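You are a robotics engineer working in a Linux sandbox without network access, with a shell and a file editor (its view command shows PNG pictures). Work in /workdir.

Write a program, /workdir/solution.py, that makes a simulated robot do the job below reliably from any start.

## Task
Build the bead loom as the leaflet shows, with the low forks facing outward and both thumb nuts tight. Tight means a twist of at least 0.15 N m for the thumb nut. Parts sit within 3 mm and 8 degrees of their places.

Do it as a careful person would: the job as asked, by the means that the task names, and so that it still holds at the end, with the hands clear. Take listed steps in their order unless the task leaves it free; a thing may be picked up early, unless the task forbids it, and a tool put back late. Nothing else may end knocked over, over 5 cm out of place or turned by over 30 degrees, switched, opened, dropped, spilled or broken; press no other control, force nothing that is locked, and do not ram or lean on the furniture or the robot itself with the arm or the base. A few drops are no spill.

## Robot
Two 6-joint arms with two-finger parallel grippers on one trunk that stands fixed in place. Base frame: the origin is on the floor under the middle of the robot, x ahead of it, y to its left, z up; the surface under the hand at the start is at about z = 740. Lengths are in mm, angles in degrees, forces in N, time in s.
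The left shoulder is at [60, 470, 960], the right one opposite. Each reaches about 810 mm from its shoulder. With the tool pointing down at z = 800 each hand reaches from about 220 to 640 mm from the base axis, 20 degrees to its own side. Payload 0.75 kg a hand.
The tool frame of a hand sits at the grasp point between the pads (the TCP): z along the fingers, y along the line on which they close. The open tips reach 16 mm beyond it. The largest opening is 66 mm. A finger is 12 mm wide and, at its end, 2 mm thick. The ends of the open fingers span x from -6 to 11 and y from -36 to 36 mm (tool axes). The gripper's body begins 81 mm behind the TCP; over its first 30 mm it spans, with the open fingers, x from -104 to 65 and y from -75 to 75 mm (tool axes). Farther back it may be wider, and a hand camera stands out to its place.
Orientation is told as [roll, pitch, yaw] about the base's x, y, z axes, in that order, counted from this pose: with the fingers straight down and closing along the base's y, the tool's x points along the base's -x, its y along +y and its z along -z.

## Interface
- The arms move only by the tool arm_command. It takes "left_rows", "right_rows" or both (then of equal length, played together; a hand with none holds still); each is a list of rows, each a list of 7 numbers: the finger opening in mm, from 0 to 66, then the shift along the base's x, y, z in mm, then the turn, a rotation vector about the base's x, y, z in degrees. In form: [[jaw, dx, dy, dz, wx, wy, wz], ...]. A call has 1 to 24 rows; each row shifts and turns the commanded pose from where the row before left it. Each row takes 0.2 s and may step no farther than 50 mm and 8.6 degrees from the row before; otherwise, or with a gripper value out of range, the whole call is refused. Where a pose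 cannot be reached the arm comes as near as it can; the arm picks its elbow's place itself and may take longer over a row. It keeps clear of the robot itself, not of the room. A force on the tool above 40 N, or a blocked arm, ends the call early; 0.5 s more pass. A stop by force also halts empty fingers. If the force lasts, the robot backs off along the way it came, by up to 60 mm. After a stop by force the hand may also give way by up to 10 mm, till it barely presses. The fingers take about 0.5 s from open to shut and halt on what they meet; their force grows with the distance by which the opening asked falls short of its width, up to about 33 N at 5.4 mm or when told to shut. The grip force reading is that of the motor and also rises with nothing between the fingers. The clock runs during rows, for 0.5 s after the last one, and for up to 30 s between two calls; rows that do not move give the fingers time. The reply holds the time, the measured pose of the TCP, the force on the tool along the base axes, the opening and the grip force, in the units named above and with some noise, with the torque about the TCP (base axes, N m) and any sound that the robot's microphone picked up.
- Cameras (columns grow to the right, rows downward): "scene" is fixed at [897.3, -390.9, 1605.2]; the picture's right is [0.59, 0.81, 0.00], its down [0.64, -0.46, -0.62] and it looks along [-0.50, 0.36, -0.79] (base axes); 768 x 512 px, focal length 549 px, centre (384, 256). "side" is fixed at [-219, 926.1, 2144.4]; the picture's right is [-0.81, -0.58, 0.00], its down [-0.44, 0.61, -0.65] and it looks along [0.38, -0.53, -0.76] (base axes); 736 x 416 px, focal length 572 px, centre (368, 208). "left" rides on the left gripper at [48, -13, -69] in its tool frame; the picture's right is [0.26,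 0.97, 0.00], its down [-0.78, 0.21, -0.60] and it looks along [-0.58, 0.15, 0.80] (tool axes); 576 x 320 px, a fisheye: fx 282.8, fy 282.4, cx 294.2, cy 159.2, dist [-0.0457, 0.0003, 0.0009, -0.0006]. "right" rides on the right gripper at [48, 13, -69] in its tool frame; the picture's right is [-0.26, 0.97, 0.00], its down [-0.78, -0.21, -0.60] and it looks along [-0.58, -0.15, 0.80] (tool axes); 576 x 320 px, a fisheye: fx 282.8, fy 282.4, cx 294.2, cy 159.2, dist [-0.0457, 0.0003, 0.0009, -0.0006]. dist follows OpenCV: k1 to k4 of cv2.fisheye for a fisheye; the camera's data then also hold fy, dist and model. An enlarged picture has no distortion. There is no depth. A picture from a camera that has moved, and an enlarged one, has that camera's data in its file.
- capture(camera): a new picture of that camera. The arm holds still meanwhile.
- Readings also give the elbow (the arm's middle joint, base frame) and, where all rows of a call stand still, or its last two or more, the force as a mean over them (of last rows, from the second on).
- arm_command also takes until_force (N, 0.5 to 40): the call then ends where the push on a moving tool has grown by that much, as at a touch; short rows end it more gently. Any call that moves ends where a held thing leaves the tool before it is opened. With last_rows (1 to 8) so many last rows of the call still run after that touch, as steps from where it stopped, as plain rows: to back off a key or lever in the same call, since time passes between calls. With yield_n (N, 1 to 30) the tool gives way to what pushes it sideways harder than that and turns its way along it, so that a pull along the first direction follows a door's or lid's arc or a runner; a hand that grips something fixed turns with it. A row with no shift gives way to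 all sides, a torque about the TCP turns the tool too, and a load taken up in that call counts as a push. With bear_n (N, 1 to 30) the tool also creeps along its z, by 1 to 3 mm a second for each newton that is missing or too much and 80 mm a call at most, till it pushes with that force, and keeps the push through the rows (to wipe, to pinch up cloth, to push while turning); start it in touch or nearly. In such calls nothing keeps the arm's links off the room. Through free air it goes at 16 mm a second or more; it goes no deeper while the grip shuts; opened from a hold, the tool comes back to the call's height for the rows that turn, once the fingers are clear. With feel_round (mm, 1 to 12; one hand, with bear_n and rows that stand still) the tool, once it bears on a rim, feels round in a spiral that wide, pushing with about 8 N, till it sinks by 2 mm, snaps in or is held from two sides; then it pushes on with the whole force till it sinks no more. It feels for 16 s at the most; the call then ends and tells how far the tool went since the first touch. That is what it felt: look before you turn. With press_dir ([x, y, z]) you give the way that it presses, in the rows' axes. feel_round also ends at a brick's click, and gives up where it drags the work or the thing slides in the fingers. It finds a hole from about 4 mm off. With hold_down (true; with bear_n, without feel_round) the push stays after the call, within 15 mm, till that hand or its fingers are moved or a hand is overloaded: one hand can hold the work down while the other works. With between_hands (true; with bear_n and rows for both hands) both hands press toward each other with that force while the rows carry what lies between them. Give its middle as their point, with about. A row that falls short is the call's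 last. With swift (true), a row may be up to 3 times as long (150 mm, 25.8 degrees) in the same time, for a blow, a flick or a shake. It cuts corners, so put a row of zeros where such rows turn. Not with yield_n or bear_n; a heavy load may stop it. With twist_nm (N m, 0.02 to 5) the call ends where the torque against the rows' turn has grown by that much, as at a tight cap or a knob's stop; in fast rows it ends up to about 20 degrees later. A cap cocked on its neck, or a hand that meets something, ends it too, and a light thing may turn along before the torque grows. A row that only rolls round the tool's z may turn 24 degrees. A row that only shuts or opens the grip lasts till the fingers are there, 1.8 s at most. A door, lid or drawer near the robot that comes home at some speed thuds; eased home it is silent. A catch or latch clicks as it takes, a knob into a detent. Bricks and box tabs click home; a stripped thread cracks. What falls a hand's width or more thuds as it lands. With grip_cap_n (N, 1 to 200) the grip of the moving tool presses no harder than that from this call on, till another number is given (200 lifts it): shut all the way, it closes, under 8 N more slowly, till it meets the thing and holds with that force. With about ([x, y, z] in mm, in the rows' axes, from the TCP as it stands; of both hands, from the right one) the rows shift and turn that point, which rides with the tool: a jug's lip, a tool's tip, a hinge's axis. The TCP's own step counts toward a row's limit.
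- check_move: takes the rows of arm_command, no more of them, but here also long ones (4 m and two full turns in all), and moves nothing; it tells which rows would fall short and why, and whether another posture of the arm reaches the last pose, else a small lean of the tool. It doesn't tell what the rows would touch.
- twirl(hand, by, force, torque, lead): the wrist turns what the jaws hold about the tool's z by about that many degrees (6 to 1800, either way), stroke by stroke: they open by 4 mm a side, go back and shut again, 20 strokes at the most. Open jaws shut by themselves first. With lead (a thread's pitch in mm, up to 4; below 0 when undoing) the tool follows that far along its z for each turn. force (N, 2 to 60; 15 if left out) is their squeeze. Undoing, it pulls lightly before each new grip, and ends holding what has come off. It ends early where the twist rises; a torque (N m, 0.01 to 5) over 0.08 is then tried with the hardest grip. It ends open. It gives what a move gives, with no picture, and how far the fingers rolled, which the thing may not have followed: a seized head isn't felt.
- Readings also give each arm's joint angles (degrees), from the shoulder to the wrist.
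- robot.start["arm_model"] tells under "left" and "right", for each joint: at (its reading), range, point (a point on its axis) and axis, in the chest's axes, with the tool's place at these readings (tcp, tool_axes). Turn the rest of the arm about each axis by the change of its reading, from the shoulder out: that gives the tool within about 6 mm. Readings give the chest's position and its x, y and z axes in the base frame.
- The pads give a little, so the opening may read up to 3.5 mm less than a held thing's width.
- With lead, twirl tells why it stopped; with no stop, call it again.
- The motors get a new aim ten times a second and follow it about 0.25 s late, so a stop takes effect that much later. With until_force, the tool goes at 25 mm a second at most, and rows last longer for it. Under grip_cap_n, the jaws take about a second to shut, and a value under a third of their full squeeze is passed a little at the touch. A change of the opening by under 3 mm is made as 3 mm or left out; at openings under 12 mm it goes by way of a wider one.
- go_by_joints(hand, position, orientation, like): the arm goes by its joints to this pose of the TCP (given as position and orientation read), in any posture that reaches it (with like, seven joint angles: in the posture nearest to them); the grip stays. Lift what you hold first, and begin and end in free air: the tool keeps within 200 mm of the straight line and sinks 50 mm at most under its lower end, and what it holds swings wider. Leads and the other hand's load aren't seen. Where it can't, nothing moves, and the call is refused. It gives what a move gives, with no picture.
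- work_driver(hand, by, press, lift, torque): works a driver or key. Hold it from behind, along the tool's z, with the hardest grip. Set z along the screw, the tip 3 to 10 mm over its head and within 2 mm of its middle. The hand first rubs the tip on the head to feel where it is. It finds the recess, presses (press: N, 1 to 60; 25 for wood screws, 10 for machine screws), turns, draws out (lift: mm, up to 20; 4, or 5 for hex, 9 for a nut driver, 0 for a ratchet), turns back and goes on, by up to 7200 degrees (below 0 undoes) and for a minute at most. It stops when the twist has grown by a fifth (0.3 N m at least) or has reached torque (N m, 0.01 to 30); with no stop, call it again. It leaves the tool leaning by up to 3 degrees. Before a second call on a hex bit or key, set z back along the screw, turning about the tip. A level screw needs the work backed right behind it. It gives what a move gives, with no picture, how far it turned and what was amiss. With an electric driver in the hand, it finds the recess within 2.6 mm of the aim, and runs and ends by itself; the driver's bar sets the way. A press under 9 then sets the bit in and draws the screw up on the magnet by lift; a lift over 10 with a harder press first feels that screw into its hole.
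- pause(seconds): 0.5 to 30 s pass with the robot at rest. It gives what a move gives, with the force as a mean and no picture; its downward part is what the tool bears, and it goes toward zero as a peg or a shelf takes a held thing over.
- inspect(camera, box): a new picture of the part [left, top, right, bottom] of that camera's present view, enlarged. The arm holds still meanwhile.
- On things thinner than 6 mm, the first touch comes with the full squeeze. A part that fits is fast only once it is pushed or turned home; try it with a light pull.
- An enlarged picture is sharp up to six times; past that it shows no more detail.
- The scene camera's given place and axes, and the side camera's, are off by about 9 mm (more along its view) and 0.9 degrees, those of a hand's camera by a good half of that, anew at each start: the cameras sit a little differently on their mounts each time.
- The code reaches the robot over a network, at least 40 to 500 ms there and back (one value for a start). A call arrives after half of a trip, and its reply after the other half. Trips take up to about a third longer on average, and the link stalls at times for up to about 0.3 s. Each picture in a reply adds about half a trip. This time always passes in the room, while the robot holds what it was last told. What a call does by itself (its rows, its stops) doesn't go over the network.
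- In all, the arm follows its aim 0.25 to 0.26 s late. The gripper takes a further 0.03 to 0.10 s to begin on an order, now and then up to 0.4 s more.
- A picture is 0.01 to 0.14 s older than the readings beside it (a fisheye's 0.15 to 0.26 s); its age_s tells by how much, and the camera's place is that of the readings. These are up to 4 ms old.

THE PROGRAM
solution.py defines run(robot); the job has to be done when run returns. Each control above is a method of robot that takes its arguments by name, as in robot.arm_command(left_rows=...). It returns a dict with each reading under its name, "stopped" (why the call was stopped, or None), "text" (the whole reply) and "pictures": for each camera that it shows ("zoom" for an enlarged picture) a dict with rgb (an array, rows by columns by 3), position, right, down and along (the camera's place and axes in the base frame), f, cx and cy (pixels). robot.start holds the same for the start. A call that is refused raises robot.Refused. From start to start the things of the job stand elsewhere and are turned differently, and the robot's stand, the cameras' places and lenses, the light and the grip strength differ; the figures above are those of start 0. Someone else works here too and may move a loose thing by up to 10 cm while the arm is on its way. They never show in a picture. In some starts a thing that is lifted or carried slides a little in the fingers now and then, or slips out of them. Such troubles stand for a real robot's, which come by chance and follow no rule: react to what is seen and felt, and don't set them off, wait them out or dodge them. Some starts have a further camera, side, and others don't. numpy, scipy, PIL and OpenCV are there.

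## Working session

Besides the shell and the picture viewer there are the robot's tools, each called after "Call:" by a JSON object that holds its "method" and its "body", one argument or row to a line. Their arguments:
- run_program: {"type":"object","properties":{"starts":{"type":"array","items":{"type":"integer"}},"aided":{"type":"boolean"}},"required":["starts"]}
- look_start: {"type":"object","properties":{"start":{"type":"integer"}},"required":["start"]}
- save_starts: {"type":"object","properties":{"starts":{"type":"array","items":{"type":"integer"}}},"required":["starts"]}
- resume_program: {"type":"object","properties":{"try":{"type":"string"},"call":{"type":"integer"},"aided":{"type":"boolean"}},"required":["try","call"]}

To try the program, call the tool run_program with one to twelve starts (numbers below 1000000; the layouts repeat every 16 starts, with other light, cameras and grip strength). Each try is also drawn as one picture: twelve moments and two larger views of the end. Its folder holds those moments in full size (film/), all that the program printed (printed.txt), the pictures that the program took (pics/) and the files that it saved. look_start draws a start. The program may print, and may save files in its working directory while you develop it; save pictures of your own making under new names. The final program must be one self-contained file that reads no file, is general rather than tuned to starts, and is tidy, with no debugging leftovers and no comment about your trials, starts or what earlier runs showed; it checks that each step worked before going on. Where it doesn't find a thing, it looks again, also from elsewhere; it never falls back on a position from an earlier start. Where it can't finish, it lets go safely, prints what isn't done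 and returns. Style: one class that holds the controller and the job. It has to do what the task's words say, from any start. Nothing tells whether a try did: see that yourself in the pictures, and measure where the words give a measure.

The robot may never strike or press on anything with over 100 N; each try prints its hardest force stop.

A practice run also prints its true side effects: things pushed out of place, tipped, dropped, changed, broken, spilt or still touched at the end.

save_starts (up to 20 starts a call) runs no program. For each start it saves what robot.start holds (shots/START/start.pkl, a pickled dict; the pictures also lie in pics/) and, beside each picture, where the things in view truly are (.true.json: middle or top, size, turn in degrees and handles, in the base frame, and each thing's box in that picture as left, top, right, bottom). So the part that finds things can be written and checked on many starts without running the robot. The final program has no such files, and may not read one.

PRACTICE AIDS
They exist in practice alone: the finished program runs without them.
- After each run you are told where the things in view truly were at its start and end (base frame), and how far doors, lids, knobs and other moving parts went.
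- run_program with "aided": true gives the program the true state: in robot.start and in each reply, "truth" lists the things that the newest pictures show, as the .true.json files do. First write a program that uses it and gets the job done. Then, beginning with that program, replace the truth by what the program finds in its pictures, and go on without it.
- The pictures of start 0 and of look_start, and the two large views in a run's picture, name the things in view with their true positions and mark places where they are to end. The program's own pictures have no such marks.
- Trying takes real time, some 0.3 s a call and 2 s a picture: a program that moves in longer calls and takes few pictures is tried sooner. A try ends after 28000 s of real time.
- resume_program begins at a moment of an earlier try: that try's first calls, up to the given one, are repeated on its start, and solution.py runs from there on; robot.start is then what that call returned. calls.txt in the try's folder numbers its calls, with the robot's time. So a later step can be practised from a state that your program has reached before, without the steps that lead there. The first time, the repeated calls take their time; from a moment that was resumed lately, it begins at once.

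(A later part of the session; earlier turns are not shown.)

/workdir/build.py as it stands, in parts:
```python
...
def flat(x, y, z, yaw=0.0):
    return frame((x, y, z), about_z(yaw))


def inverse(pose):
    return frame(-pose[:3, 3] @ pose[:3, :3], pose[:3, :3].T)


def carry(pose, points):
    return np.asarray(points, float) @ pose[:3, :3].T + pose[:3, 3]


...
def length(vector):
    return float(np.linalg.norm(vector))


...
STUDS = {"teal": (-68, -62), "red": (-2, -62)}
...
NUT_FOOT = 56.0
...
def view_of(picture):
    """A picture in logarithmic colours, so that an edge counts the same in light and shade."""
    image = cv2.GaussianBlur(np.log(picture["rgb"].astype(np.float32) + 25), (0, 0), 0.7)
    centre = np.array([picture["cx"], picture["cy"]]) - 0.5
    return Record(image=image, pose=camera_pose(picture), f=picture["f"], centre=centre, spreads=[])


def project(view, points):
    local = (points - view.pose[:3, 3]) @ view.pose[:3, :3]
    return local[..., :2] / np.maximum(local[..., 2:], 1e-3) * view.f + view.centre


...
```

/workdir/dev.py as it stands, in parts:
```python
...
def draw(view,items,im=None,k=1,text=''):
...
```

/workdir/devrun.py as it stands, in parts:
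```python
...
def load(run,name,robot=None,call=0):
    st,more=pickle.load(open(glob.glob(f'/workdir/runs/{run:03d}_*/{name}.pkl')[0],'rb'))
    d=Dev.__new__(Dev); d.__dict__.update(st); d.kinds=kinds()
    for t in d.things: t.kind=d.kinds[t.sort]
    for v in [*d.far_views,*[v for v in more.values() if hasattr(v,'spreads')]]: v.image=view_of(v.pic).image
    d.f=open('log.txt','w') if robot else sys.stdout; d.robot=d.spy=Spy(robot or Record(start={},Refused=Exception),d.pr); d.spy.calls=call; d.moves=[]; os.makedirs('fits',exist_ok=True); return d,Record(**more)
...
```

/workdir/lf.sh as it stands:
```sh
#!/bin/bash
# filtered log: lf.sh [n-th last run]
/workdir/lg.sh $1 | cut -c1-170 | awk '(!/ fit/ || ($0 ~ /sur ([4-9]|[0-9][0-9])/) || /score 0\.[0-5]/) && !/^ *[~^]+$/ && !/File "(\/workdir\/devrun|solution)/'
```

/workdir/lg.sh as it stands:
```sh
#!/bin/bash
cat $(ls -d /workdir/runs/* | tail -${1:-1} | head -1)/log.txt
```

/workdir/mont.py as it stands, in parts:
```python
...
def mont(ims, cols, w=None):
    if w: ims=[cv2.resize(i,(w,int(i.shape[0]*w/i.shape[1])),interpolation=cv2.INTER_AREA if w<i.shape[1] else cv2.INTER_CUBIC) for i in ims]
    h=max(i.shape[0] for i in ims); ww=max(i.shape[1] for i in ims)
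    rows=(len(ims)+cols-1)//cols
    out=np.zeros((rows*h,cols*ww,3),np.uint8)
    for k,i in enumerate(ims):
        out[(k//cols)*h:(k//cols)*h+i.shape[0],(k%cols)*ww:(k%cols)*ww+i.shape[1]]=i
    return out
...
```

```bash
cd /workdir; ./lf.sh 2 | tail -70
```

```text
[374]   !! arm_command stopped in row 13 (left hand): the torque grew by the amount asked; the commanded pose is now the measured one ['stopped in row 13 (left hand): the
[375]   stroke 270.0 False q6 41 M 0.27 w 22.3 g 33.1 off [-0.1 -0.8 19.4] z 58.2
[386]   stroke 14 True q6 122 M 0.51 w 22.6 g 32.8 off [ 1.7  0.4 19.5] z 57.9
[390]   stroke 14 True q6 121 M 0.51 w 22.6 g 32.7 off [ 2.7  0.5 18.8] z 57.9
[394]   stroke 14 True q6 120 M 0.53 w 22.6 g 33.7 off [ 2.7  0.9 19.5] z 57.9
[398]   stroke 14 True q6 119 M 0.51 w 22.6 g 33.8 off [ 3.1  1.3 18.3] z 57.9
[402]   stroke 14 True q6 118 M 0.51 w 22.6 g 32.8 off [ 3.   1.9 17.3] z 57.9
[406]   stroke 14 True q6 116 M 0.46 w 22.8 g 32.6 off [ 3.9  2.4 17.4] z 57.9
[408]   tighten [[0.51, 0.51, 0.53, 0.51, 0.51, 0.46], [0.1, 0.1, 0.08, 0.11, 0.1, 0.11]]
[414]   stroke 14 True q6 122 M 0.45 w 22.3 g 32.9 off [ 3.4 -0.3 16.4] z 57.9
[418]   stroke 14 True q6 121 M 0.5 w 22.3 g 33.3 off [ 4.4 -0.1 17.1] z 57.9
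[422]   stroke 14 True q6 120 M 0.5 w 22.6 g 32.7 off [ 2.3  1.2 18.8] z 57.9
[426]   stroke 14 True q6 119 M 0.5 w 22.6 g 32.8 off [ 3.5  2.  19.4] z 57.9
[430]   stroke 14 True q6 118 M 0.54 w 22.6 g 32.8 off [ 4.7  3.  19.2] z 57.9
[434]   stroke 14 True q6 117 M 0.45 w 22.6 g 33.3 off [ 5.2  3.8 18.9] z 57.9
[436]   tighten [[0.45, 0.5, 0.5, 0.5, 0.54, 0.45], [0.09, 0.08, 0.06, 0.1, 0.09, 0.11]]
[441]   sits thumb nut False [-0.6 -0.3  3.2] tilt 2.3
[441] MOVE thumb nut [441.  50. 799.] left lean 0 w 24 cost 1.8 to seat [-68. -62.  56.]
[449]   settle 0 [0.74 0.33] rot [ 0.  -0.7  0.1] 4 calls
[453]   !! arm_command stopped in row 4 (left hand): the held thing left the tool; the commanded pose is now the measured one ['stopped in row 4 (left hand): the held thi
[454] REPORT Setback: the thumb nut has left the fingers.
[458]   fit111 pic63 base score 0.20 n 172 sur 1.7 [-0.6  1.8  0.2 -0.   0.2 -0.1]
[458]   fit112 pic63 thumb nut score 0.24 n 73 sur 3.5 [11.1 -1.5  0.4 -0.   0.1 -0.5]
[458]   match thumb nut pic63 close 1s 0.77@453,68,61/180/t180 0.49@416,15,31/21/t90 0.40@417,13,31/16/t90 0.37@469,62,29/-0/t0
[461] RECOG thumb nut True [443.  50. 887.] 130
[461] MOVE thumb nut [ 309. -164.  740.] right lean -9 w 24 cost 4.2 to base [-70.  75.  20.]
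[470]   settle 0 [0.47 0.69] rot [ 0.7 -0.2  0.1] 4 calls
[476]   fit116 pic66 base score 0.26 n 186 sur 5.4 [ 2.1  4.3  1.2  0.4 -0.   2.1]
[476] REPORT Setback: the base is not seen where it should be.
[478] Traceback (most recent call last):
    try: f()
  File "/workdir/build.py", line 2013, in build
    checked = self.attempt([self.survey, self.bring_base_near, self.assemble, self.check], MOST_SETBACKS)
  File "/workdir/build.py", line 1999, in attempt
    self.recover()
    s.dump(f'sb_{s.spy.calls}'); return super().recover()
  File "/workdir/build.py", line 1989, in recover
    self.set_down(arm)
  File "/workdir/build.py", line 1966, in set_down
    move = next((move for move in moves if move.cost < np.inf), None)
  File "/workdir/build.py", line 1966, in <genexpr>
    move = next((move for move in moves if move.cost < np.inf), None)
  File "/workdir/build.py", line 1965, in <genexpr>
    moves = (self.route(thing, self.free_berths(thing, rests)) for rests in (thing.kind.rests[:1], thing.kind.rests))
  File "/workdir/build.py", line 1330, in free_berths
    spots += [self.berth(self.base, flat(x, y, PLATE)) for x in range(-70, 71, 20) for y in range(-5, 76, 20) if y + size < 105]
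  File "/workdir/build.py", line 1322, in berth
    return Record(parent=parent, pose=pose, place=self.pose(parent) @ pose if parent else pose, toll=toll, seat=seat)
  File "/workdir/build.py", line 969, in pose
    own = self.own_pose(thing, mean)
  File "/workdir/build.py", line 976, in own_pose
    return nudged(thing.rest, (self.mean if mean is None else mean)[thing.slot])
  File "/workdir/build.py", line 70, in nudged
    return frame(pose[:3, 3] + twist[:3], rotation(twist[3:]) @ pose[:3, :3])
TypeError: 'NoneType' object is not subscriptable

[478] left zeros [ 0.33  0.33 -0.4  -0.01 -0.9  -0.26] mount [-1.75  1.3  -0.81 -0.27 -0.13 -0.03] eye [ 0.65 -4.07  4.57 -0.48  0.81 -0.21]
[478] right zeros [-0.09 -0.04  0.2  -0.62  1.8  -2.83] mount [ 3.65  2.51 -1.94  0.01 -0.22 -0.01] eye [-2.85 -5.06 -3.04 -0.29 -0.02  0.37]
[478] parts block [512.2 334.6 739.5] [ -0.    0.1 -61.4]
[478] bar cradle [ 516.1 -298.7  739.9] [ -0.4  -0.1 -90.7]
[478] thumb nut [302.8  41.1 871.4] [-0.   0.2 64.2]
[478] bead cup [ 344.4 -460.4  739.6] [ 0.1 -0.1  0.1]
[478] upright [566.8 309.8 757.4] [ -0.    0.1 -61.4]
[478] upright [503.6 275.3 757.5] [ -0.    0.1 -61.4]
[478] upright [520.8 394.  757.5] [ -0.    0.1 -61.4]
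[478] upright [457.6 359.5 757.6] [ -0.    0.1 -61.4]
[478] warp roller [ 517.1 -223.6  760.4] [ -0.4  -0.1 -90.7]
[478] warp roller [ 515.8 -323.6  761. ] [ -0.4  -0.1 -90.7]
[478] spring bar [ 516.5 -273.6  758.7] [ -0.4  -0.1 -90.7]
[478] spring bar [ 515.2 -373.6  759.3] [ -0.4  -0.1 -90.7]
```

View /workdir/runs/040_start17/film.png

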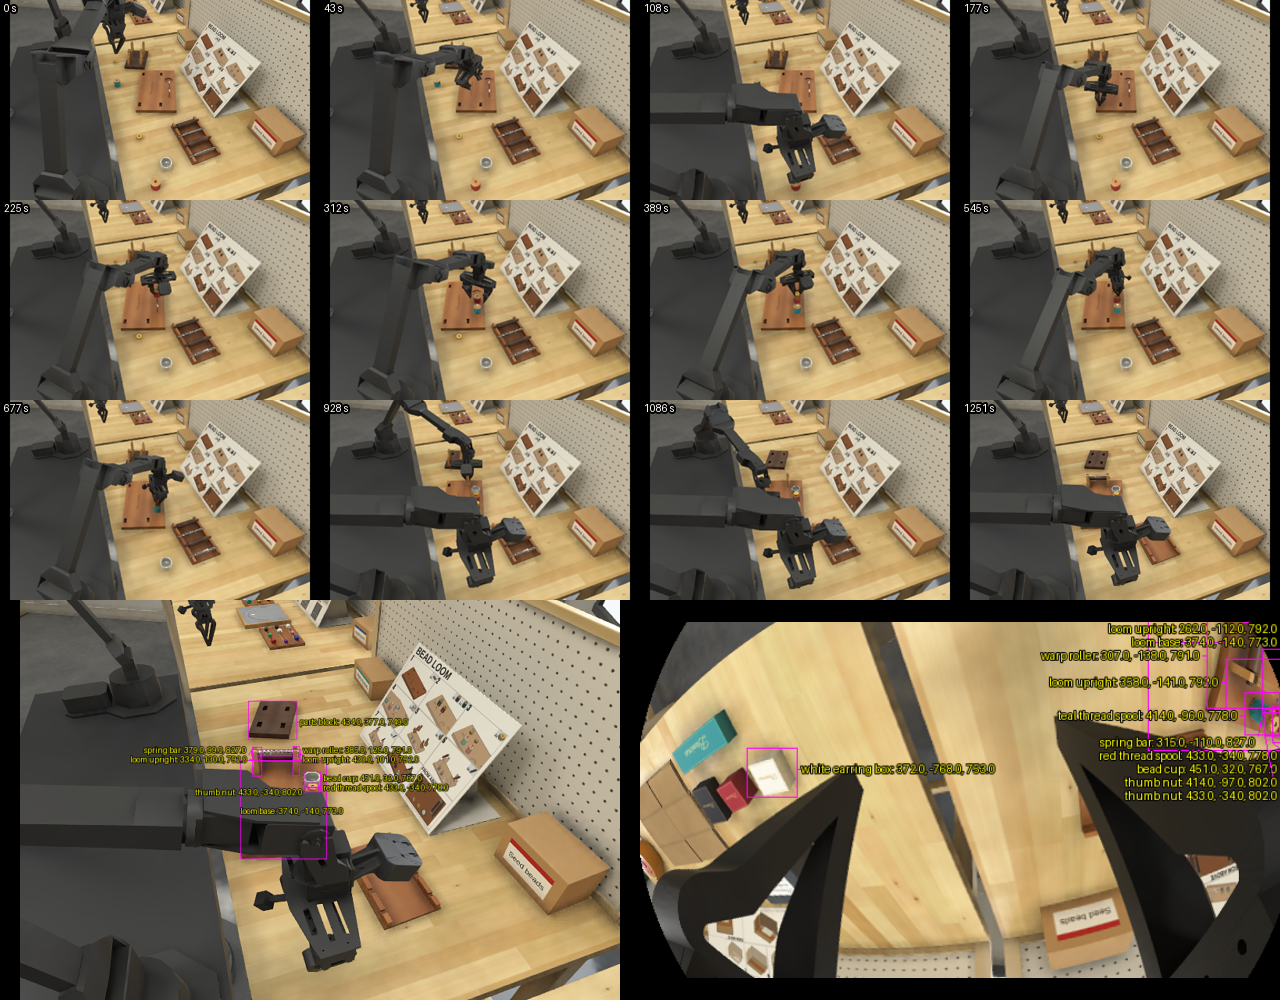

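```bash
cd /workdir && ./lf.sh 2 | head -90; ./lg.sh 2 | grep -n "^\[4[3-7]" | grep fit
```

```text
[8]   match base pic1 far 1s 0.92@453,15,6/83/t1 0.92@452,16,6/83/t1 0.58@453,15,5/-97/t1 0.40@550,16,16/-89/t1
[8]   match base pic2 far 1s 0.93@453,15,5/83/t1 0.93@453,15,5/83/t1 0.57@736,100,4/91/t1 0.51@737,100,2/-89/t1
[8]   match base pic3 far 1s 0.92@453,16,6/82/t1 0.46@344,-391,59/180/t1 0.39@346,-448,12/-179/t1 0.34@391,-243,15/180/t1
[8]   match base pic4 far 1s 0.88@462,-2,35/83/t0 0.88@462,-2,35/83/t1 0.41@632,-54,3/82/t1 0.35@620,-293,16/-1/t1
[8]   match base pic5 far 1s 0.87@462,-2,33/82/t1 0.86@461,-2,33/82/t1 0.44@646,-76,19/83/t0 0.39@637,-102,7/87/t0
[8]   match base pic6 far 1s 0.88@463,-2,35/82/t0 0.88@463,-2,36/82/t0 0.43@660,-4,45/83/t1 0.43@404,6,37/-97/t0
[11]   match base pic7 close 1s 0.81@463,3,23/83/t0 0.81@463,3,23/83/t0 0.47@463,3,23/-97/t0 0.43@404,11,23/-97/t1
[11] RECOG base True [463.  -2. 775.] 55
[30]   match parts block pic1 far 2s 0.77@512,334,48/-61/t0 0.77@512,334,48/-61/t0 0.44@500,357,47/119/t0 0.29@712,-135,46/153/t1
[30]   match parts block pic2 far 2s 0.79@512,334,48/-61/t0 0.70@466,419,49/-61/t0 0.41@516,327,48/119/t1 0.40@470,412,47/119/t1
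[30]   match parts block pic3 far 3s 0.31@517,-288,45/-90/t0 0.29@515,-287,47/90/t1 0.27@516,-320,47/90/t1 0.24@488,-283,47/-0/t0
[30]   match parts block pic4 far 2s 0.83@512,335,48/-61/t0 0.83@513,334,48/-61/t0 0.46@516,328,47/119/t0 0.41@559,250,48/-61/t1
[30]   match parts block pic5 far 3s 0.81@513,334,48/-61/t0 0.43@500,358,48/119/t0 0.43@500,358,48/119/t0 0.41@559,250,48/-61/t0
[30]   match parts block pic6 far 2s 0.32@525,-287,43/-91/t1 0.32@525,-287,43/-91/t1 0.29@525,-292,44/90/t1 0.23@489,-251,47/-5/t0
[34]   match parts block pic14 close 2s 0.70@513,334,47/-61/t0 0.70@513,334,47/-61/t0 0.33@517,327,48/119/t0 0.32@540,286,48/119/t0
[34] RECOG parts block True [512. 335. 788.] 55
[34]   match bar cradle pic1 far 3s 0.71@518,-301,15/-90/t0 0.71@519,-302,14/-90/t0 0.59@517,-302,18/89/t1 0.59@518,-351,15/90/t0
[34]   match bar cradle pic2 far 3s 0.40@446,447,16/119/t0 0.32@734,161,19/-13/t1 0.26@706,319,13/-90/t0 0.25@682,142,17/0/t1
[34]   match bar cradle pic3 far 3s 0.73@518,-301,15/-90/t0 0.60@519,-252,14/90/t1 0.58@518,-351,15/90/t0 0.57@518,-297,15/90/t0
[34]   match bar cradle pic4 far 2s 0.70@518,-300,15/-90/t0 0.70@517,-301,15/-90/t0 0.63@517,-400,15/-90/t0 0.53@518,-243,16/90/t0
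[34]   match bar cradle pic5 far 2s 0.31@648,-4,16/180/t0 0.31@648,-14,15/-180/t0 0.29@651,65,17/172/t1 0.24@633,-90,15/-4/t0
[34]   match bar cradle pic6 far 3s 0.71@518,-300,16/-90/t0 0.71@518,-300,16/-90/t0 0.60@519,-299,18/90/t1 0.55@518,-250,15/90/t0
[38]   match bar cradle pic15 close 2s 0.67@517,-300,15/-90/t0 0.67@517,-300,15/-90/t0 0.59@517,-300,15/90/t0 0.58@517,-250,14/90/t0
[38] RECOG bar cradle True [ 518. -301.  755.] 55
[38]   match teal spool pic1 far 1s
[38]   match teal spool pic2 far 1s 0.79@376,279,19/0/t0 0.79@376,279,19/-0/t0
[38]   match teal spool pic3 far 1s
[38]   match teal spool pic4 far 1s 0.81@376,280,18/-0/t0
[38]   match teal spool pic5 far 1s 0.85@376,280,18/-0/t0 0.84@376,279,19/0/t0
[38]   match teal spool pic6 far 1s
[42]   match teal spool pic16 close 1s 0.65@377,279,18/-0/t0 0.65@377,279,18/-0/t1 0.63@377,279,18/0/t0
[42] RECOG teal spool True [376. 280. 758.] 55
[42]   match red spool pic1 far 2s 0.70@341,-237,18/-1/t0
[42]   match red spool pic2 far 1s
[42]   match red spool pic3 far 1s 0.71@341,-237,18/1/t0
[42]   match red spool pic4 far 1s 0.74@341,-237,18/-1/t0 0.74@341,-237,18/-1/t0
[42]   match red spool pic5 far 1s
[42]   match red spool pic6 far 1s 0.72@342,-236,19/-1/t0 0.72@341,-236,18/1/t0 0.72@341,-236,18/-1/t0
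[46]   match red spool pic17 close 1s 0.77@341,-236,18/-0/t0 0.76@341,-236,18/-0/t0 0.76@341,-236,18/0/t0
[46] RECOG red spool True [ 341. -237.  758.] 55
[46]   match thumb nut pic1 far 1s 0.85@309,-164,9/0/t0 0.36@693,118,9/-0/t0 0.34@681,-150,9/0/t0 0.31@353,-458,8/0/t0
[46]   match thumb nut pic2 far 1s 0.85@361,335,9/-0/t0 0.37@693,118,8/-0/t0 0.36@692,176,8/-0/t0 0.33@686,127,8/-0/t0
[46]   match thumb nut pic3 far 1s 0.83@309,-164,9/-0/t0 0.40@358,-484,9/0/t0 0.38@356,-483,9/-0/t0 0.36@463,-377,30/-0/t0
[46]   match thumb nut pic4 far 1s 0.90@360,336,9/-2/t0 0.81@309,-163,9/2/t0 0.80@309,-163,9/0/t0 0.47@474,-381,30/-0/t0
[46]   match thumb nut pic5 far 1s 0.87@360,336,9/0/t0 0.87@361,336,9/0/t0 0.31@676,-71,8/0/t0 0.30@384,282,44/0/t0
[46]   match thumb nut pic6 far 1s 0.87@309,-163,9/0/t0 0.85@309,-163,9/-0/t0 0.47@474,-381,30/-1/t0 0.37@575,-382,30/7/t0
[49]   match thumb nut pic18 close 0s 0.90@309,-164,9/-1/t0 0.89@309,-164,9/-0/t0 0.27@354,-122,29/-0/t0 0.25@328,-144,9/0/t0
[49] RECOG thumb nut True [ 309. -163.  749.] 55
[49]   match thumb nut pic1 far 1s 0.36@356,-479,8/-4/t0 0.35@693,117,8/-1/t0 0.35@691,4,8/-0/t0 0.29@354,-458,8/0/t0
[49]   match thumb nut pic2 far 1s 0.84@361,335,9/-0/t0 0.36@689,162,9/0/t0 0.36@692,175,8/0/t0 0.34@526,65,28/-0/t0
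[49]   match thumb nut pic3 far 1s 0.38@463,-377,30/-0/t0 0.38@335,-445,8/-0/t0 0.38@356,-483,9/-0/t0 0.35@340,-486,9/-0/t0
[49]   match thumb nut pic4 far 1s 0.90@361,335,9/-0/t0 0.34@687,-170,9/-0/t0 0.33@380,272,45/0/t0 0.31@356,-233,9/-0/t0
[49]   match thumb nut pic5 far 1s 0.87@361,335,9/-0/t0 0.87@361,335,9/0/t0 0.34@607,274,26/-0/t0 0.31@518,230,26/-0/t0
[49]   match thumb nut pic6 far 1s 0.76@310,-163,9/-0/t0 0.43@340,-473,9/0/t0 0.37@466,-389,14/-0/t0 0.33@676,-68,8/-0/t0
[53]   match thumb nut pic19 close 0s 0.72@360,334,9/0/t0 0.72@360,334,9/-0/t0 0.25@416,349,8/-0/t0 0.23@422,380,8/0/t0
[53] RECOG thumb nut True [361. 335. 749.] 55
[53]   match bead cup pic1 far 1s 0.73@345,-461,15/2/t0 0.71@345,-460,15/0/t0 0.60@517,67,35/-0/t0 0.36@486,-333,20/0/t0
[53]   match bead cup pic2 far 1s 0.61@517,67,35/-0/t0 0.36@365,289,50/0/t0 0.34@714,50,15/0/t0 0.32@453,361,32/-0/t0
[53]   match bead cup pic3 far 1s 0.79@345,-461,15/-4/t0 0.38@335,-220,15/0/t0 0.32@485,-287,20/0/t0 0.30@301,-148,15/-0/t0
[53]   match bead cup pic4 far 1s 0.60@545,51,35/0/t0 0.36@392,275,15/-0/t0 0.35@357,-234,15/-0/t0 0.35@355,-226,15/0/t0
[53]   match bead cup pic5 far 1s 0.61@545,51,35/0/t0 0.61@545,51,35/0/t0 0.38@390,273,15/0/t0 0.34@393,267,50/0/t0
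[53]   match bead cup pic6 far 1s 0.73@346,-462,15/0/t0 0.71@346,-462,15/-0/t0 0.71@347,-461,16/-0/t0 0.61@545,52,35/0/t0
[57]   match bead cup pic20 close 1s 0.88@345,-461,14/0/t0 0.88@345,-461,14/-0/t0 0.88@345,-461,14/-0/t0 0.87@345,-461,14/-0/t0
[57] RECOG bead cup True [ 345. -461.  755.] 55
[57] COMPARE bas 2/-1 blo 4 cra 2 spo 3 spo 0 nut 1 nut 3 cup 3 upr 4/-0 upr 4/-0 upr 5/-0 upr 3/-0 rol 2 rol 2 bar 1 bar 2
[57] MOVE teal spool [376. 279. 740.] left lean 0 w 33 cost 3.2 to base [70. 75. 20.]
[66]   settle 0 [0.6  0.62] rot [-0.1  0.4 -0.2] 4 calls
[78]   settle 2.0 [1.32 2.7 ] rot [-0.2  0.1  1.1] 3 calls
[82]   lower [1.99 2.  ] F [-1.3  1.5  9.8] 4 calls
[88] PULL left [122.  80.  20.] [461.9  -5.   82.4] -> [355.6  60.  100.8]
[96]   settle 11 [ 1.02 10.74] rot [-0.2 -0.2  0. ] 3 calls
[101]   lower [ 0.43 -1.68] F [-2.9  4.4  2.4] 5 calls
[124]   pulled [362.8  60.  103.2]
[124] PULL left [122.  80.  20.] [362.8  60.  103.2] -> [359.3 116.3  90.6]
[135]   settle 11 [0.87 9.04] rot [-0.   0.5  0. ] 6 calls
[140]   lower [ 1.26 -0.79] F [-1.   1.4  5.3] 5 calls
[154]   pulled [360.3 114.2  90.4]
[154] MOVE teal spool [287. 182. 760.] left lean -9 w 33 cost 0.4 to seat [-68. -62.  20.]
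[157]   fit56 pic34 teal spool score 0.20 n 122 sur 1.8 [-0.  -0.5  0.3 -0.  -0.  -0. ]
[157] REPORT Setback: the teal spool is not seen where it should be.
[164]   fit58 pic35 teal spool score 0.76 n 105 sur 7.7 [ 4.  -3.3  2.4  0.4  0.3  0.1]
[164] RECOG teal spool True [287. 181. 778.] 130
[164] MOVE teal spool [291. 178. 762.] left lean -9 w 33 cost 0.4 to seat [-68. -62.  20.]
[167]   fit60 pic36 teal spool score 0.70 n 118 sur 4.4 [ 1.1 -1.2 -0.3 -1.3 -0.2 -0. ]
[173]   settle 0 [0.67 0.24] rot [0.4 0.  0.4] 5 calls
[189]   settle 49.0 [ 0.68 46.09] rot [-0.1  0.1  0.1] 7 calls
[199]   lower [0.56 1.24] F [-3.2  2.  10.8] 10 calls
[205]   sits teal spool True [-0.1 -0.3  1.8] tilt 1.8
[205] MOVE red spool [ 340. -236.  740.] right lean -9 w 33 cost 3.7 to base [-70.  55.  20.]
[215]   settle 0 [ 0.57 -0.29] rot [ 0.3 -0.9 -0.5] 5 calls
68:[46]   fit30 pic17 bar cradle score 0.72 n 253 sur 1.4 [ 1.1  0.5 -0.8  0.  -0.1 -0.2]
70:[46]   fit31 pic17 red spool score 0.77 n 91 sur 1.0 [-0.2  0.   0.7  0.3 -0.   2.7]
232:[441]   fit107 pic61 base score 0.85 n 235 sur 1.5 [ 3.2 -1.8  0.  -0.  -0.   0.8]
233:[441]   fit108 pic61 thumb nut score 0.84 n 68 sur 1.3 [-0.1  0.   1.2  0.2  0.1 -0. ]
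236:[444]   fit109 pic62 base score 0.83 n 238 sur 1.0 [ 0.4 -0.1  0.2 -0.  -0.   0. ]
237:[444]   fit110 pic62 thumb nut score 0.91 n 57 sur 1.1 [-0.2  0.   0.2  0.1 -0.1 -0. ]
241:[458]   fit111 pic63 base score 0.20 n 172 sur 1.7 [-0.6  1.8  0.2 -0.   0.2 -0.1]
242:[458]   fit112 pic63 thumb nut score 0.24 n 73 sur 3.5 [11.1 -1.5  0.4 -0.   0.1 -0.5]
244:[458]   fit113 pic63 thumb nut score 0.78 n 47 sur 1.2 [-0.   0.1  1.   0.   0.  -3.5]
245:[461]   fit114 pic64 thumb nut score 0.97 n 36 sur 2.4 [-1.5  1.5  0.5  0.1  0.   1.9]
248:[465]   fit115 pic65 thumb nut score 0.71 n 68 sur 1.0 [-0.2  0.2  0.7 -0.  -0.1 -1.2]
250:[476]   fit116 pic66 base score 0.26 n 186 sur 5.4 [ 2.1  4.3  1.2  0.4 -0.   2.1]
```

```bash
cd /workdir && ./lf.sh 1 | grep -v "stroke\|settle\| match " | cut -c1-150
```

```text
[11] RECOG base True [464.  67. 761.] 55
[34] RECOG parts block True [434. 378. 789.] 55
[38] RECOG bar cradle True [ 518. -286.  756.] 55
[42] RECOG teal spool True [276. 169. 758.] 55
[46] RECOG red spool True [ 310. -422.  758.] 55
[50] RECOG thumb nut True [300. 400. 749.] 55
[54] RECOG thumb nut True [ 306. -205.  749.] 55
[57] RECOG bead cup True [ 370. -360.  756.] 55
[57] COMPARE bas 4/0 blo 4 cra 0 spo 3 spo 4 nut 4 nut 4 cup 4 upr 4/0 upr 4/0 upr 4/0 upr 4/0 rol 3 rol 4 bar 4 bar 4
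[57] PULL right [-122.   80.   20.] [466.   60.   71.1] -> [370.  -27.   73.7]
[72]   lower [ 1.53 -1.09] F [-1.  -0.5  2.2] 4 calls
[91]   pulled [376.1 -20.8  73.1]
[91] MOVE red spool [ 309. -424.  740.] right lean 9 w 33 cost 0.5 to seat [ -2. -62.  20.]
[126]   lower [1.05 1.52] F [-4.3 -2.5 12.2] 12 calls
[132]   sits red spool True [ 0.6 -0.2  1.8] tilt 1.2
[132] MOVE teal spool [276. 168. 740.] left lean 0 w 33 cost 3.3 to base [-10.  75.  20.]
[158]   lower [2.26 1.26] F [ 2.5 -2.8  6.3] 2 calls
[164] MOVE teal spool [302. -12. 760.] right lean 0 w 33 cost 0.1 to seat [-68. -62.  20.]
[197]   lower [0.81 1.35] F [3.6 4.7 8.9] 11 calls
[203]   sits teal spool True [-0.1 -0.   2. ] tilt 1.7
[203] MOVE thumb nut [ 304. -206.  740.] right lean 0 w 24 cost 0.9 to seat [ -2. -62.  56.]
[230]   lower [0.64 1.83] F [-3.4 -2.3 12.2] 5 calls
[292]   !! arm_command stopped in row 6 (right hand): the torque grew by the amount asked; the commanded pose is now the measured one ['stopped in row
[321]   tighten [[0.34, 0.34, 0.36, 0.37, 0.3, 0.31], [0.1, 0.05, 0.11, 0.07, 0.08, 0.08]]
[349]   tighten [[0.32, 0.35, 0.31, 0.36, 0.37, 0.36], [0.09, 0.09, 0.09, 0.08, 0.07, 0.06]]
[354]   sits thumb nut True [ 0.2 -0.8  2.5] tilt 1.1
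[354] MOVE thumb nut [299. 399. 740.] left lean 9 w 24 cost 3.6 to base [-10.  75.  20.]
[382]   lower [0.34 1.6 ] F [-4.8  8.5 13.1] 4 calls
[388] MOVE thumb nut [302.  -4. 760.] right lean 0 w 24 cost 0.0 to seat [-68. -62.  56.]
[414]   lower [0.68 1.5 ] F [4.1 3.6 9.4] 4 calls
[470]   !! arm_command stopped in row 3 (right hand): the torque grew by the amount asked; the commanded pose is now the measured one ['stopped in row
[500]   tighten [[0.32, 0.33, 0.35, 0.38, 0.41, 0.28], [0.1, 0.1, 0.08, 0.08, 0.07, 0.08]]
[529]   tighten [[0.25, 0.33, 0.29, 0.18, 0.19, 0.31], [0.1, 0.1, 0.09, 0.07, 0.07, 0.11]]
[534]   sits thumb nut True [ 0.2 -0.7  2.5] tilt 1.3
[534] MOVE bead cup [ 367. -363.  740.] right lean -27 w 42 cost 2.1 to seat [ 66. -60.  13.]
[563]   lower [1.07 6.31] F [-3.5 -2.4 11.9] 4 calls
[564]   STIR 2.0 [0.62 0.57]
[565]   lower [0.36 0.59] F [-5.2 -6.   7.1] 1 calls
[571]   sits bead cup True [-0.5 -0.1  0.9] tilt 0.7
[571] MOVE upright [419. 438. 758.] left lean 0 w 12 cost 0.4 to seat [122. -20.  20.]
[603]   lower [1.26 1.28] F [ 1.8 -1.1 13.9] 9 calls
[609]   sits upright True [-0.2 -0.7  0.8] tilt 0.1
[609] MOVE upright [486. 410. 758.] left lean 0 w 12 cost 0.4 to seat [122.  80.  20.]
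[641]   lower [0.73 0.21] F [-1.5  2.7 14.9] 8 calls
[647]   sits upright True [-0.1 -0.5 -0.3] tilt 0.2
[647] MOVE upright [449. 322. 758.] left lean 0 w 12 cost 3.9 to base [-10.  55.  34.]
[671]   lower [0.36 0.26] F [-5.7 12.   9.1] 2 calls
[677] MOVE upright [319.  -5. 774.] right lean 0 w 12 cost 0.3 to seat [-122.  -20.   20.]
[703]   lower [ 1.32 13.7 ] F [-0.5 -0.5 13.8] 3 calls
[704]   STIR 2.0 [0.72 8.75]
[708]   lower [0.54 1.25] F [ 0.6  3.3 12.8] 4 calls
[714]   sits upright True [-0.2  0.3  1. ] tilt 0.4
[714] MOVE upright [382. 349. 758.] left lean -18 w 12 cost 1.6 to seat [-122.   80.   20.]
[744]   lower [0.75 0.68] F [-0.2 -1.1  7.1] 7 calls
[750]   sits upright True [ 0.6  0.4 -0.5] tilt 0.4
[750] MOVE warp roller [ 519. -311.  761.] right lean 0 w 22 cost 0.2 to seat [-139.   30.   51.]
[779]   lower [ 1.03 -0.88] F [-0.1 -1.6  8.5] 6 calls
[785]   sits warp roller True [ 0.6 -0.5 -0.4] tilt 0.3
[785] MOVE warp roller [ 512. -212.  761.] right lean 0 w 22 cost 3.3 to seat [139.  30.  51.]
[813]   lower [ 0.15 -0.63] F [ -6.  -11.7   4.2] 7 calls
[819]   sits warp roller True [ 0.8  0.6 -1.2] tilt 1.0
[819] MOVE spring bar [ 522. -361.  759.] right lean 0 w 12 cost 0.1 to seat [-109.   30.   86.]
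[822]   fit191 pic102 spring bar score 0.55 n 107 sur 0.9 [ 0.  -0.5 -0.3  0.  -0.1 -0.2]
[833]   fit193 pic103 spring bar(held) score 0.56 n 90 sur 1.0 [-0.2 -0.   1.   0.5  1.7 -0.6]
[835]   fit195 pic104 spring bar(held) score 0.54 n 92 sur 0.9 [ 0.1  0.2  0.8 -0.2 -0.7  0.2]
[848]   lower [3.1  2.16] F [-0.1  0.6 14. ] 8 calls
[854]   sits spring bar True [-1.3 -0.5 -0.3] tilt 1.1
[854] MOVE spring bar [ 516. -261.  759.] right lean 0 w 12 cost 1.3 to seat [109.  30.  86.]
[857]   fit199 pic106 spring bar score 0.57 n 110 sur 0.7 [ 0.1 -0.3 -0.1  0.  -0.1  0.4]
[869]   fit201 pic107 spring bar(held) score 0.56 n 86 sur 1.4 [-0.2 -0.3 -0.7  0.8  2.6 -0. ]
[884]   lower [1.7  0.58] F [-1.4 -4.   6.4] 7 calls
[890]   sits spring bar True [ 1.  -1.7 -0.2] tilt 1.0
[897]   fit208 pic112 base score 0.00 n 0 sur 0.0 [0. 0. 0. 0. 0. 0.]
[897]   sits teal spool True [ 0.2  0.2 -0. ] tilt 1.0
[897]   sits red spool True [0.  0.1 0. ] tilt 0.7
[897]   sits thumb nut True [-0.1  0.1  0.1] tilt 0.1
[897]   sits thumb nut True [-0. -0.  0.] tilt 0.4
[897]   sits bead cup True [ 0.1 -0.1 -0. ] tilt 1.0
[897]   sits upright True [0.1 0.1 0. ] tilt 0.2
[897]   sits upright True [ 0.   0.1 -0. ] tilt 0.1
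[897]   sits upright True [ 0.   0.1 -0. ] tilt 0.2
[897]   fit220 pic115 upright score 0.54 n 84 sur 0.9 [ 0.1 -0.2  0.1  0.2 -0.4 -0.1]
[897]   fit221 pic114 upright score 0.00 n 0 sur 0.0 [0. 0. 0. 0. 0. 0.]
[897]   fit222 pic113 upright score 0.51 n 75 sur 0.9 [ 0.1 -0.2  0.1  0.1 -0.6 -0.1]
[897]   fit223 pic112 upright score 0.00 n 0 sur 0.0 [0. 0. 0. 0. 0. 0.]
[897]   fit224 pic111 upright score 0.00 n 0 sur 0.0 [0. 0. 0. 0. 0. 0.]
[897]   fit225 pic110 upright score 0.00 n 0 sur 0.0 [0. 0. 0. 0. 0. 0.]
[900]   sits upright True [-0.   0.1  0. ] tilt 0.2
[900]   fit228 pic116 warp roller score 0.00 n 0 sur 0.0 [0. 0. 0. 0. 0. 0.]
[900]   sits warp roller True [ 0.6 -0.  -0.1] tilt 0.5
[900]   sits warp roller True [ 0.2  0.1 -0.2] tilt 0.9
[900]   fit231 pic116 spring bar score 0.00 n 0 sur 0.0 [0. 0. 0. 0. 0. 0.]
[900]   sits spring bar True [ 0.2  0.1 -0. ] tilt 0.2
[900]   fit233 pic116 spring bar score 0.53 n 114 sur 2.0 [-0.  -0.7  0.1 -0.1 -0.5 -0. ]
[900]   sits spring bar True [-0.5 -0.1  0. ] tilt 0.5
[901] REPORT The loom is built.
[901] left zeros [-0.71 -0.35  0.73  1.8  -1.33  2.96] mount [-2.7   2.86 -0.71 -0.08 -0.23  0.07] eye [ 3.17 -4.79  7.08 -0.21  0.05  0.36]
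[901] right zeros [-1.12 -0.1   0.08  4.89 -1.17 -3.11] mount [-1.91 -3.1  -1.01  0.31 -0.14 -0.1 ] eye [-2.24  3.34  0.37  0.03  0.39 -0.17]
[901] base [375.2 -10.9 739.8] [ 0.1 -0.1 73.7]
[901] parts block [433.9 379.5 739.8] [   0.1   -0.  -112.6]
[901] bar cradle [ 517.4 -285.7  740. ] [ -0.1   0.3 -86.1]
[901] teal spool [415.4 -93.4 759.6] [ 0.1  1.  73.7]
[901] red spool [434.  -30.3 759.8] [ 0.4  0.7 73.7]
[901] thumb nut [415.4 -93.8 795.7] [ 0.2  0.  73.7]
[901] thumb nut [434.1 -30.4 795.8] [ 0.4  0.3 73.7]
[901] bead cup [451.5  35.6 752.8] [ 0.7  0.8 73.7]
[901] upright [ 360.2 -133.6  759.7] [  -0.1   -0.1 -106.1]
[901] upright [ 264.2 -105.6  759.7] [   0.3    0.3 -106.8]
[901] upright [332.6 128.7 760.1] [ 0.3 -0.2 73.2]
[901] upright [428.6 100.6 760. ] [ 0.3 -0.2 73.5]
[901] warp roller [385.6 131.1 790.6] [-0.4 -0.4 73.6]
[901] warp roller [ 307.3 -135.2  790.1] [-0.6 -0.6 74.1]
[901] spring bar [377.  101.9 826.5] [-0.  -0.2 73.8]
[901] spring bar [ 315.8 -107.4  826.2] [-0.4 -0.4 73.6]
```

```bash
cd /workdir && ./lg.sh 2 | grep -B3 "sits" | cut -c1-150; ./lg.sh 1 | grep -B2 "sits.*\(spool\|nut\)" | head -20| cut -c1-150; ls runs/040_start16/pics | head -5; cat t_f4.py | head -30
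```

```text
[199]   lower [0.56 1.24] F [-3.2  2.  10.8] 10 calls
[205]   fit65 pic39 base score 0.83 n 127 sur 0.8 [-0.  -0.1  0.  -0.1 -0.  -0. ]
[205]   fit66 pic39 teal spool score 0.78 n 118 sur 3.3 [ 0.3 -0.1  2.  -0.5 -1.8  0. ]
[205]   sits teal spool True [-0.1 -0.3  1.8] tilt 1.8
--
[269]   lower [0.28 1.46] F [-7.1  9.1 12.9] 11 calls
[275]   fit80 pic47 base score 0.85 n 128 sur 1.7 [-0.4 -0.1  0.   0.  -0.   0.1]
[275]   fit81 pic47 red spool score 0.82 n 112 sur 2.8 [ 0.3 -0.5  1.8 -0.5 -1.  -0. ]
[275]   sits red spool True [-0.4 -0.3  1.6] tilt 1.1
--
[436]   tighten [[0.45, 0.5, 0.5, 0.5, 0.54, 0.45], [0.09, 0.08, 0.06, 0.1, 0.09, 0.11]]
[441]   fit107 pic61 base score 0.85 n 235 sur 1.5 [ 3.2 -1.8  0.  -0.  -0.   0.8]
[441]   fit108 pic61 thumb nut score 0.84 n 68 sur 1.3 [-0.1  0.   1.2  0.2  0.1 -0. ]
[441]   sits thumb nut False [-0.6 -0.3  3.2] tilt 2.3
[132]   fit48 pic29 base score 0.88 n 201 sur 0.7 [-0.1  0.  -0.1  0.  -0.   0.1]
[132]   fit49 pic29 red spool score 0.83 n 88 sur 3.1 [ 0.4  0.5  2.  -0.8  0.8  0. ]
[132]   sits red spool True [ 0.6 -0.2  1.8] tilt 1.2
--
[203]   fit63 pic37 base score 0.84 n 120 sur 1.2 [-0.1  0.2 -0.2  0.   0.   0.1]
[203]   fit64 pic37 teal spool score 0.84 n 110 sur 3.4 [-0.  -0.1  2.2  0.8 -1.6  0. ]
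[203]   sits teal spool True [-0.1 -0.   2. ] tilt 1.7
--
[354]   fit90 pic51 base score 0.85 n 211 sur 1.4 [ 0.9  3.  -0.   0.  -0.1  0.5]
[354]   fit91 pic51 thumb nut score 0.84 n 59 sur 1.7 [-0.4  0.1  0.9 -0.1  0.2 -0. ]
[354]   sits thumb nut True [ 0.2 -0.8  2.5] tilt 1.1
--
[534]   fit125 pic69 base score 0.86 n 185 sur 0.4 [ 0.1  0.1 -0.1  0.  -0.  -0.2]
[534]   fit126 pic69 thumb nut score 0.86 n 64 sur 1.9 [-0.6 -0.1  0.8  0.3 -0.  -0.1]
[534]   sits thumb nut True [ 0.2 -0.7  2.5] tilt 1.3
--
[897]   fit211 pic115 base score 0.69 n 503 sur 1.0 [ 0.2 -0.1  0.2 -0.1 -0.   0.1]
[897]   fit212 pic115 teal spool score 0.68 n 47 sur 2.0 [-0.2  0.2 -0.2 -0.7  0.8  0. ]
[897]   sits teal spool True [ 0.2  0.2 -0. ] tilt 1.0
[897]   fit213 pic115 red spool score 0.68 n 55 sur 1.1 [-0.1  0.  -0.  -0.3  0.7  0. ]
000_left.json
000_left.png
000_right.json
000_right.png
000_scene.json
from dev import *
run=int(sys.argv[1]); D=glob.glob(f'runs/{run:03d}_*')[0]
ck=pickle.load(open(sorted(glob.glob(D+'/ck_*.pkl'))[0],'rb'))
seen=set()
for f in sorted(glob.glob(D+'/fits/*.pkl')):
    F=pickle.load(open(f,'rb')); n=F['n']
    if n in seen: continue
    seen.add(n); p=PN(run,n); cam=camera_pose(p)
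    j=json.load(open(glob.glob(D+f'/pics/{n:03d}_*.json')[0])) if 0 else None
    for arm in ck['arms']:
        if arm.lens is None: continue
        if (cam[1,3]>0)!=(arm.side<0) and 0: continue
        out=[]
        for clip in (0,1):
            v=view_of(p,arm.lens)
            if clip:
                dark=np.median(v.image[-110:,:130].mean(-1)); v.image=np.maximum(v.image,dark+0.35)
            fit=locate(v,finger_shape(36 if n in(1,3) else 66),np.eye(4),spread(5,5,7,.6,.6,.6))
            out.append((round(fit.score,2),carry(fit.pose,(3,0,16)).round(1),rotation_vector(fit.pose[:3,:3]).round(1)))
        if out[0][0]>.8 or out[1][0]>.8: print(n,arm.name,*out,round(math.exp(dark)-25))
```

```bash
cd /workdir && cat > t_bias.py <<'E'
from dev import *
from PIL import Image
def FV(run,start,k):
    D=glob.glob(f'/workdir/runs/{run:03d}_start{start}')[0]; F=pickle.load(open(f'{D}/fits/{k:03d}.pkl','rb'))
    f=[x for x in glob.glob(f'{D}/pics/{F["n"]:03d}_*.png')][0]
    v=view_of(dict(F['pic'],rgb=np.array(Image.open(f).convert('RGB')))); v.pose=F['pose']; return F,v
if __name__=='__main__':
    out=[]
    for st,k in((16,66),(17,49),(16,108),(17,91)):
        F,v=FV(40,st,k); K=3
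        E=F['expected']
        if k>90: 
            B=FV(40,st,k-1)[0]['fit']; loc=inverse(B)@F['fit']; s=min(STUDS.values(),key=lambda s:length(loc[:2,3]-s)); E=B@flat(*s,NUT_FOOT)
        im=draw(v,[(F['shape'],E,F['bl'],(0,255,0))],k=K); c=(project(v,carry(E,F['shape'].middle))*K).astype(int)
        r=230; cv2.imwrite(f'v/b{len(out)}.png',np.pad(im,((r,r),(r,r),(0,0)))[c[1]:c[1]+2*r,c[0]:c[0]+2*r]); out.append(f'v/b{len(out)}.png')
    mont('v/bias.png',2,600,out)
E
python3 t_bias.py; cat mont.py
```

```text
import sys, cv2, numpy as np
def mont(ims, cols, w=None):
    if w: ims=[cv2.resize(i,(w,int(i.shape[0]*w/i.shape[1])),interpolation=cv2.INTER_AREA if w<i.shape[1] else cv2.INTER_CUBIC) for i in ims]
    h=max(i.shape[0] for i in ims); ww=max(i.shape[1] for i in ims)
    rows=(len(ims)+cols-1)//cols
    out=np.zeros((rows*h,cols*ww,3),np.uint8)
    for k,i in enumerate(ims):
        out[(k//cols)*h:(k//cols)*h+i.shape[0],(k%cols)*ww:(k%cols)*ww+i.shape[1]]=i
    return out
if __name__=='__main__':
    out,cols,w=sys.argv[1],int(sys.argv[2]),int(sys.argv[3])
    ims=[]
    for f in sys.argv[4:]:
        im=cv2.imread(f)
        ims.append(im)
    cv2.imwrite(out,mont(ims,cols,w or None))Traceback (most recent call last):
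  File "/workdir/t_bias.py", line 10, in <module>
    F,v=FV(40,st,k); K=3
        ~~^^^^^^^^^
  File "/workdir/t_bias.py", line 5, in FV
    f=[x for x in glob.glob(f'{D}/pics/{F["n"]:03d}_*.png')][0]
      ~~~~~~~~~~~~~~~~~~~~~~~~~~~~~~~~~~~~~~~~~~~~~~~~~~~~~~^^^
IndexError: list index out of range
```

```bash
cd /workdir && ls runs/040_start16/pics | sed -n '8,30p' | tr '\n' ' '; ls runs/040_start16/pics | wc -l; ls runs/040_start16 | tr '\n' ' '; du -sh runs; df -h /workdir | tail -1; grep -n "def PN" -A4 *.py | head
```

```text
000_side.png 004_zoom.json 004_zoom.png 005_zoom.json 005_zoom.png 006_zoom.json 006_zoom.png 007_zoom.json 007_zoom.png 008_zoom.json 008_zoom.png 009_zoom.json 009_zoom.png 013_zoom.json 013_zoom.png 016_zoom.json 016_zoom.png 020_zoom.json 020_zoom.png 024_zoom.json 024_zoom.png 029_zoom.json 029_zoom.png 140
calls.txt ck_124.pkl ck_154.pkl ck_164.pkl ck_205.pkl ck_236.pkl ck_275.pkl ck_441.pkl ck_461.pkl ck_57.pkl ck_88.pkl film film.png fits log.pkl log.txt pics printed.txt rec_14.pkl rec_15.pkl rec_16.pkl rec_17.pkl rec_18.pkl rec_19.pkl rec_20.pkl rec_35.pkl rec_63.pkl rec_7.pkl sb_0.pkl sb_157.pkl sb_454.pkl sb_476.pkl solution.py 1.4G	runs
/dev/vda        252G  3.0G   79G   4% /
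dev.py:59:def PN(run,n):
dev.py-60-    D=glob.glob(f'/workdir/runs/{run:03d}_*')[0]; f=sorted(g for g in glob.glob(D+'/pics/*zoom*.png'))[n-1]
dev.py-61-    for g in sorted(glob.glob(D+'/fits/*.pkl')):
dev.py-62-        F=pickle.load(open(g,'rb'))
dev.py-63-        if F['n']==n: return dict(F['pic'],rgb=cv2.imread(f)[...,::-1].copy())
```

```bash
cd /workdir && sed -i "s#f=\[x for x in glob.glob(f'{D}/pics/{F\[\"n\"\]:03d}_\*.png')\]\[0\]#f=sorted(glob.glob(D+'/pics/*zoom*.png'))[F['n']-1]#; s#mont('v/bias.png',2,600,out)#cv2.imwrite('v/bias.png',mont([cv2.imread(f) for f in out],2,600))#" t_bias.py && python3 t_bias.py
```

```text
(no output)
```

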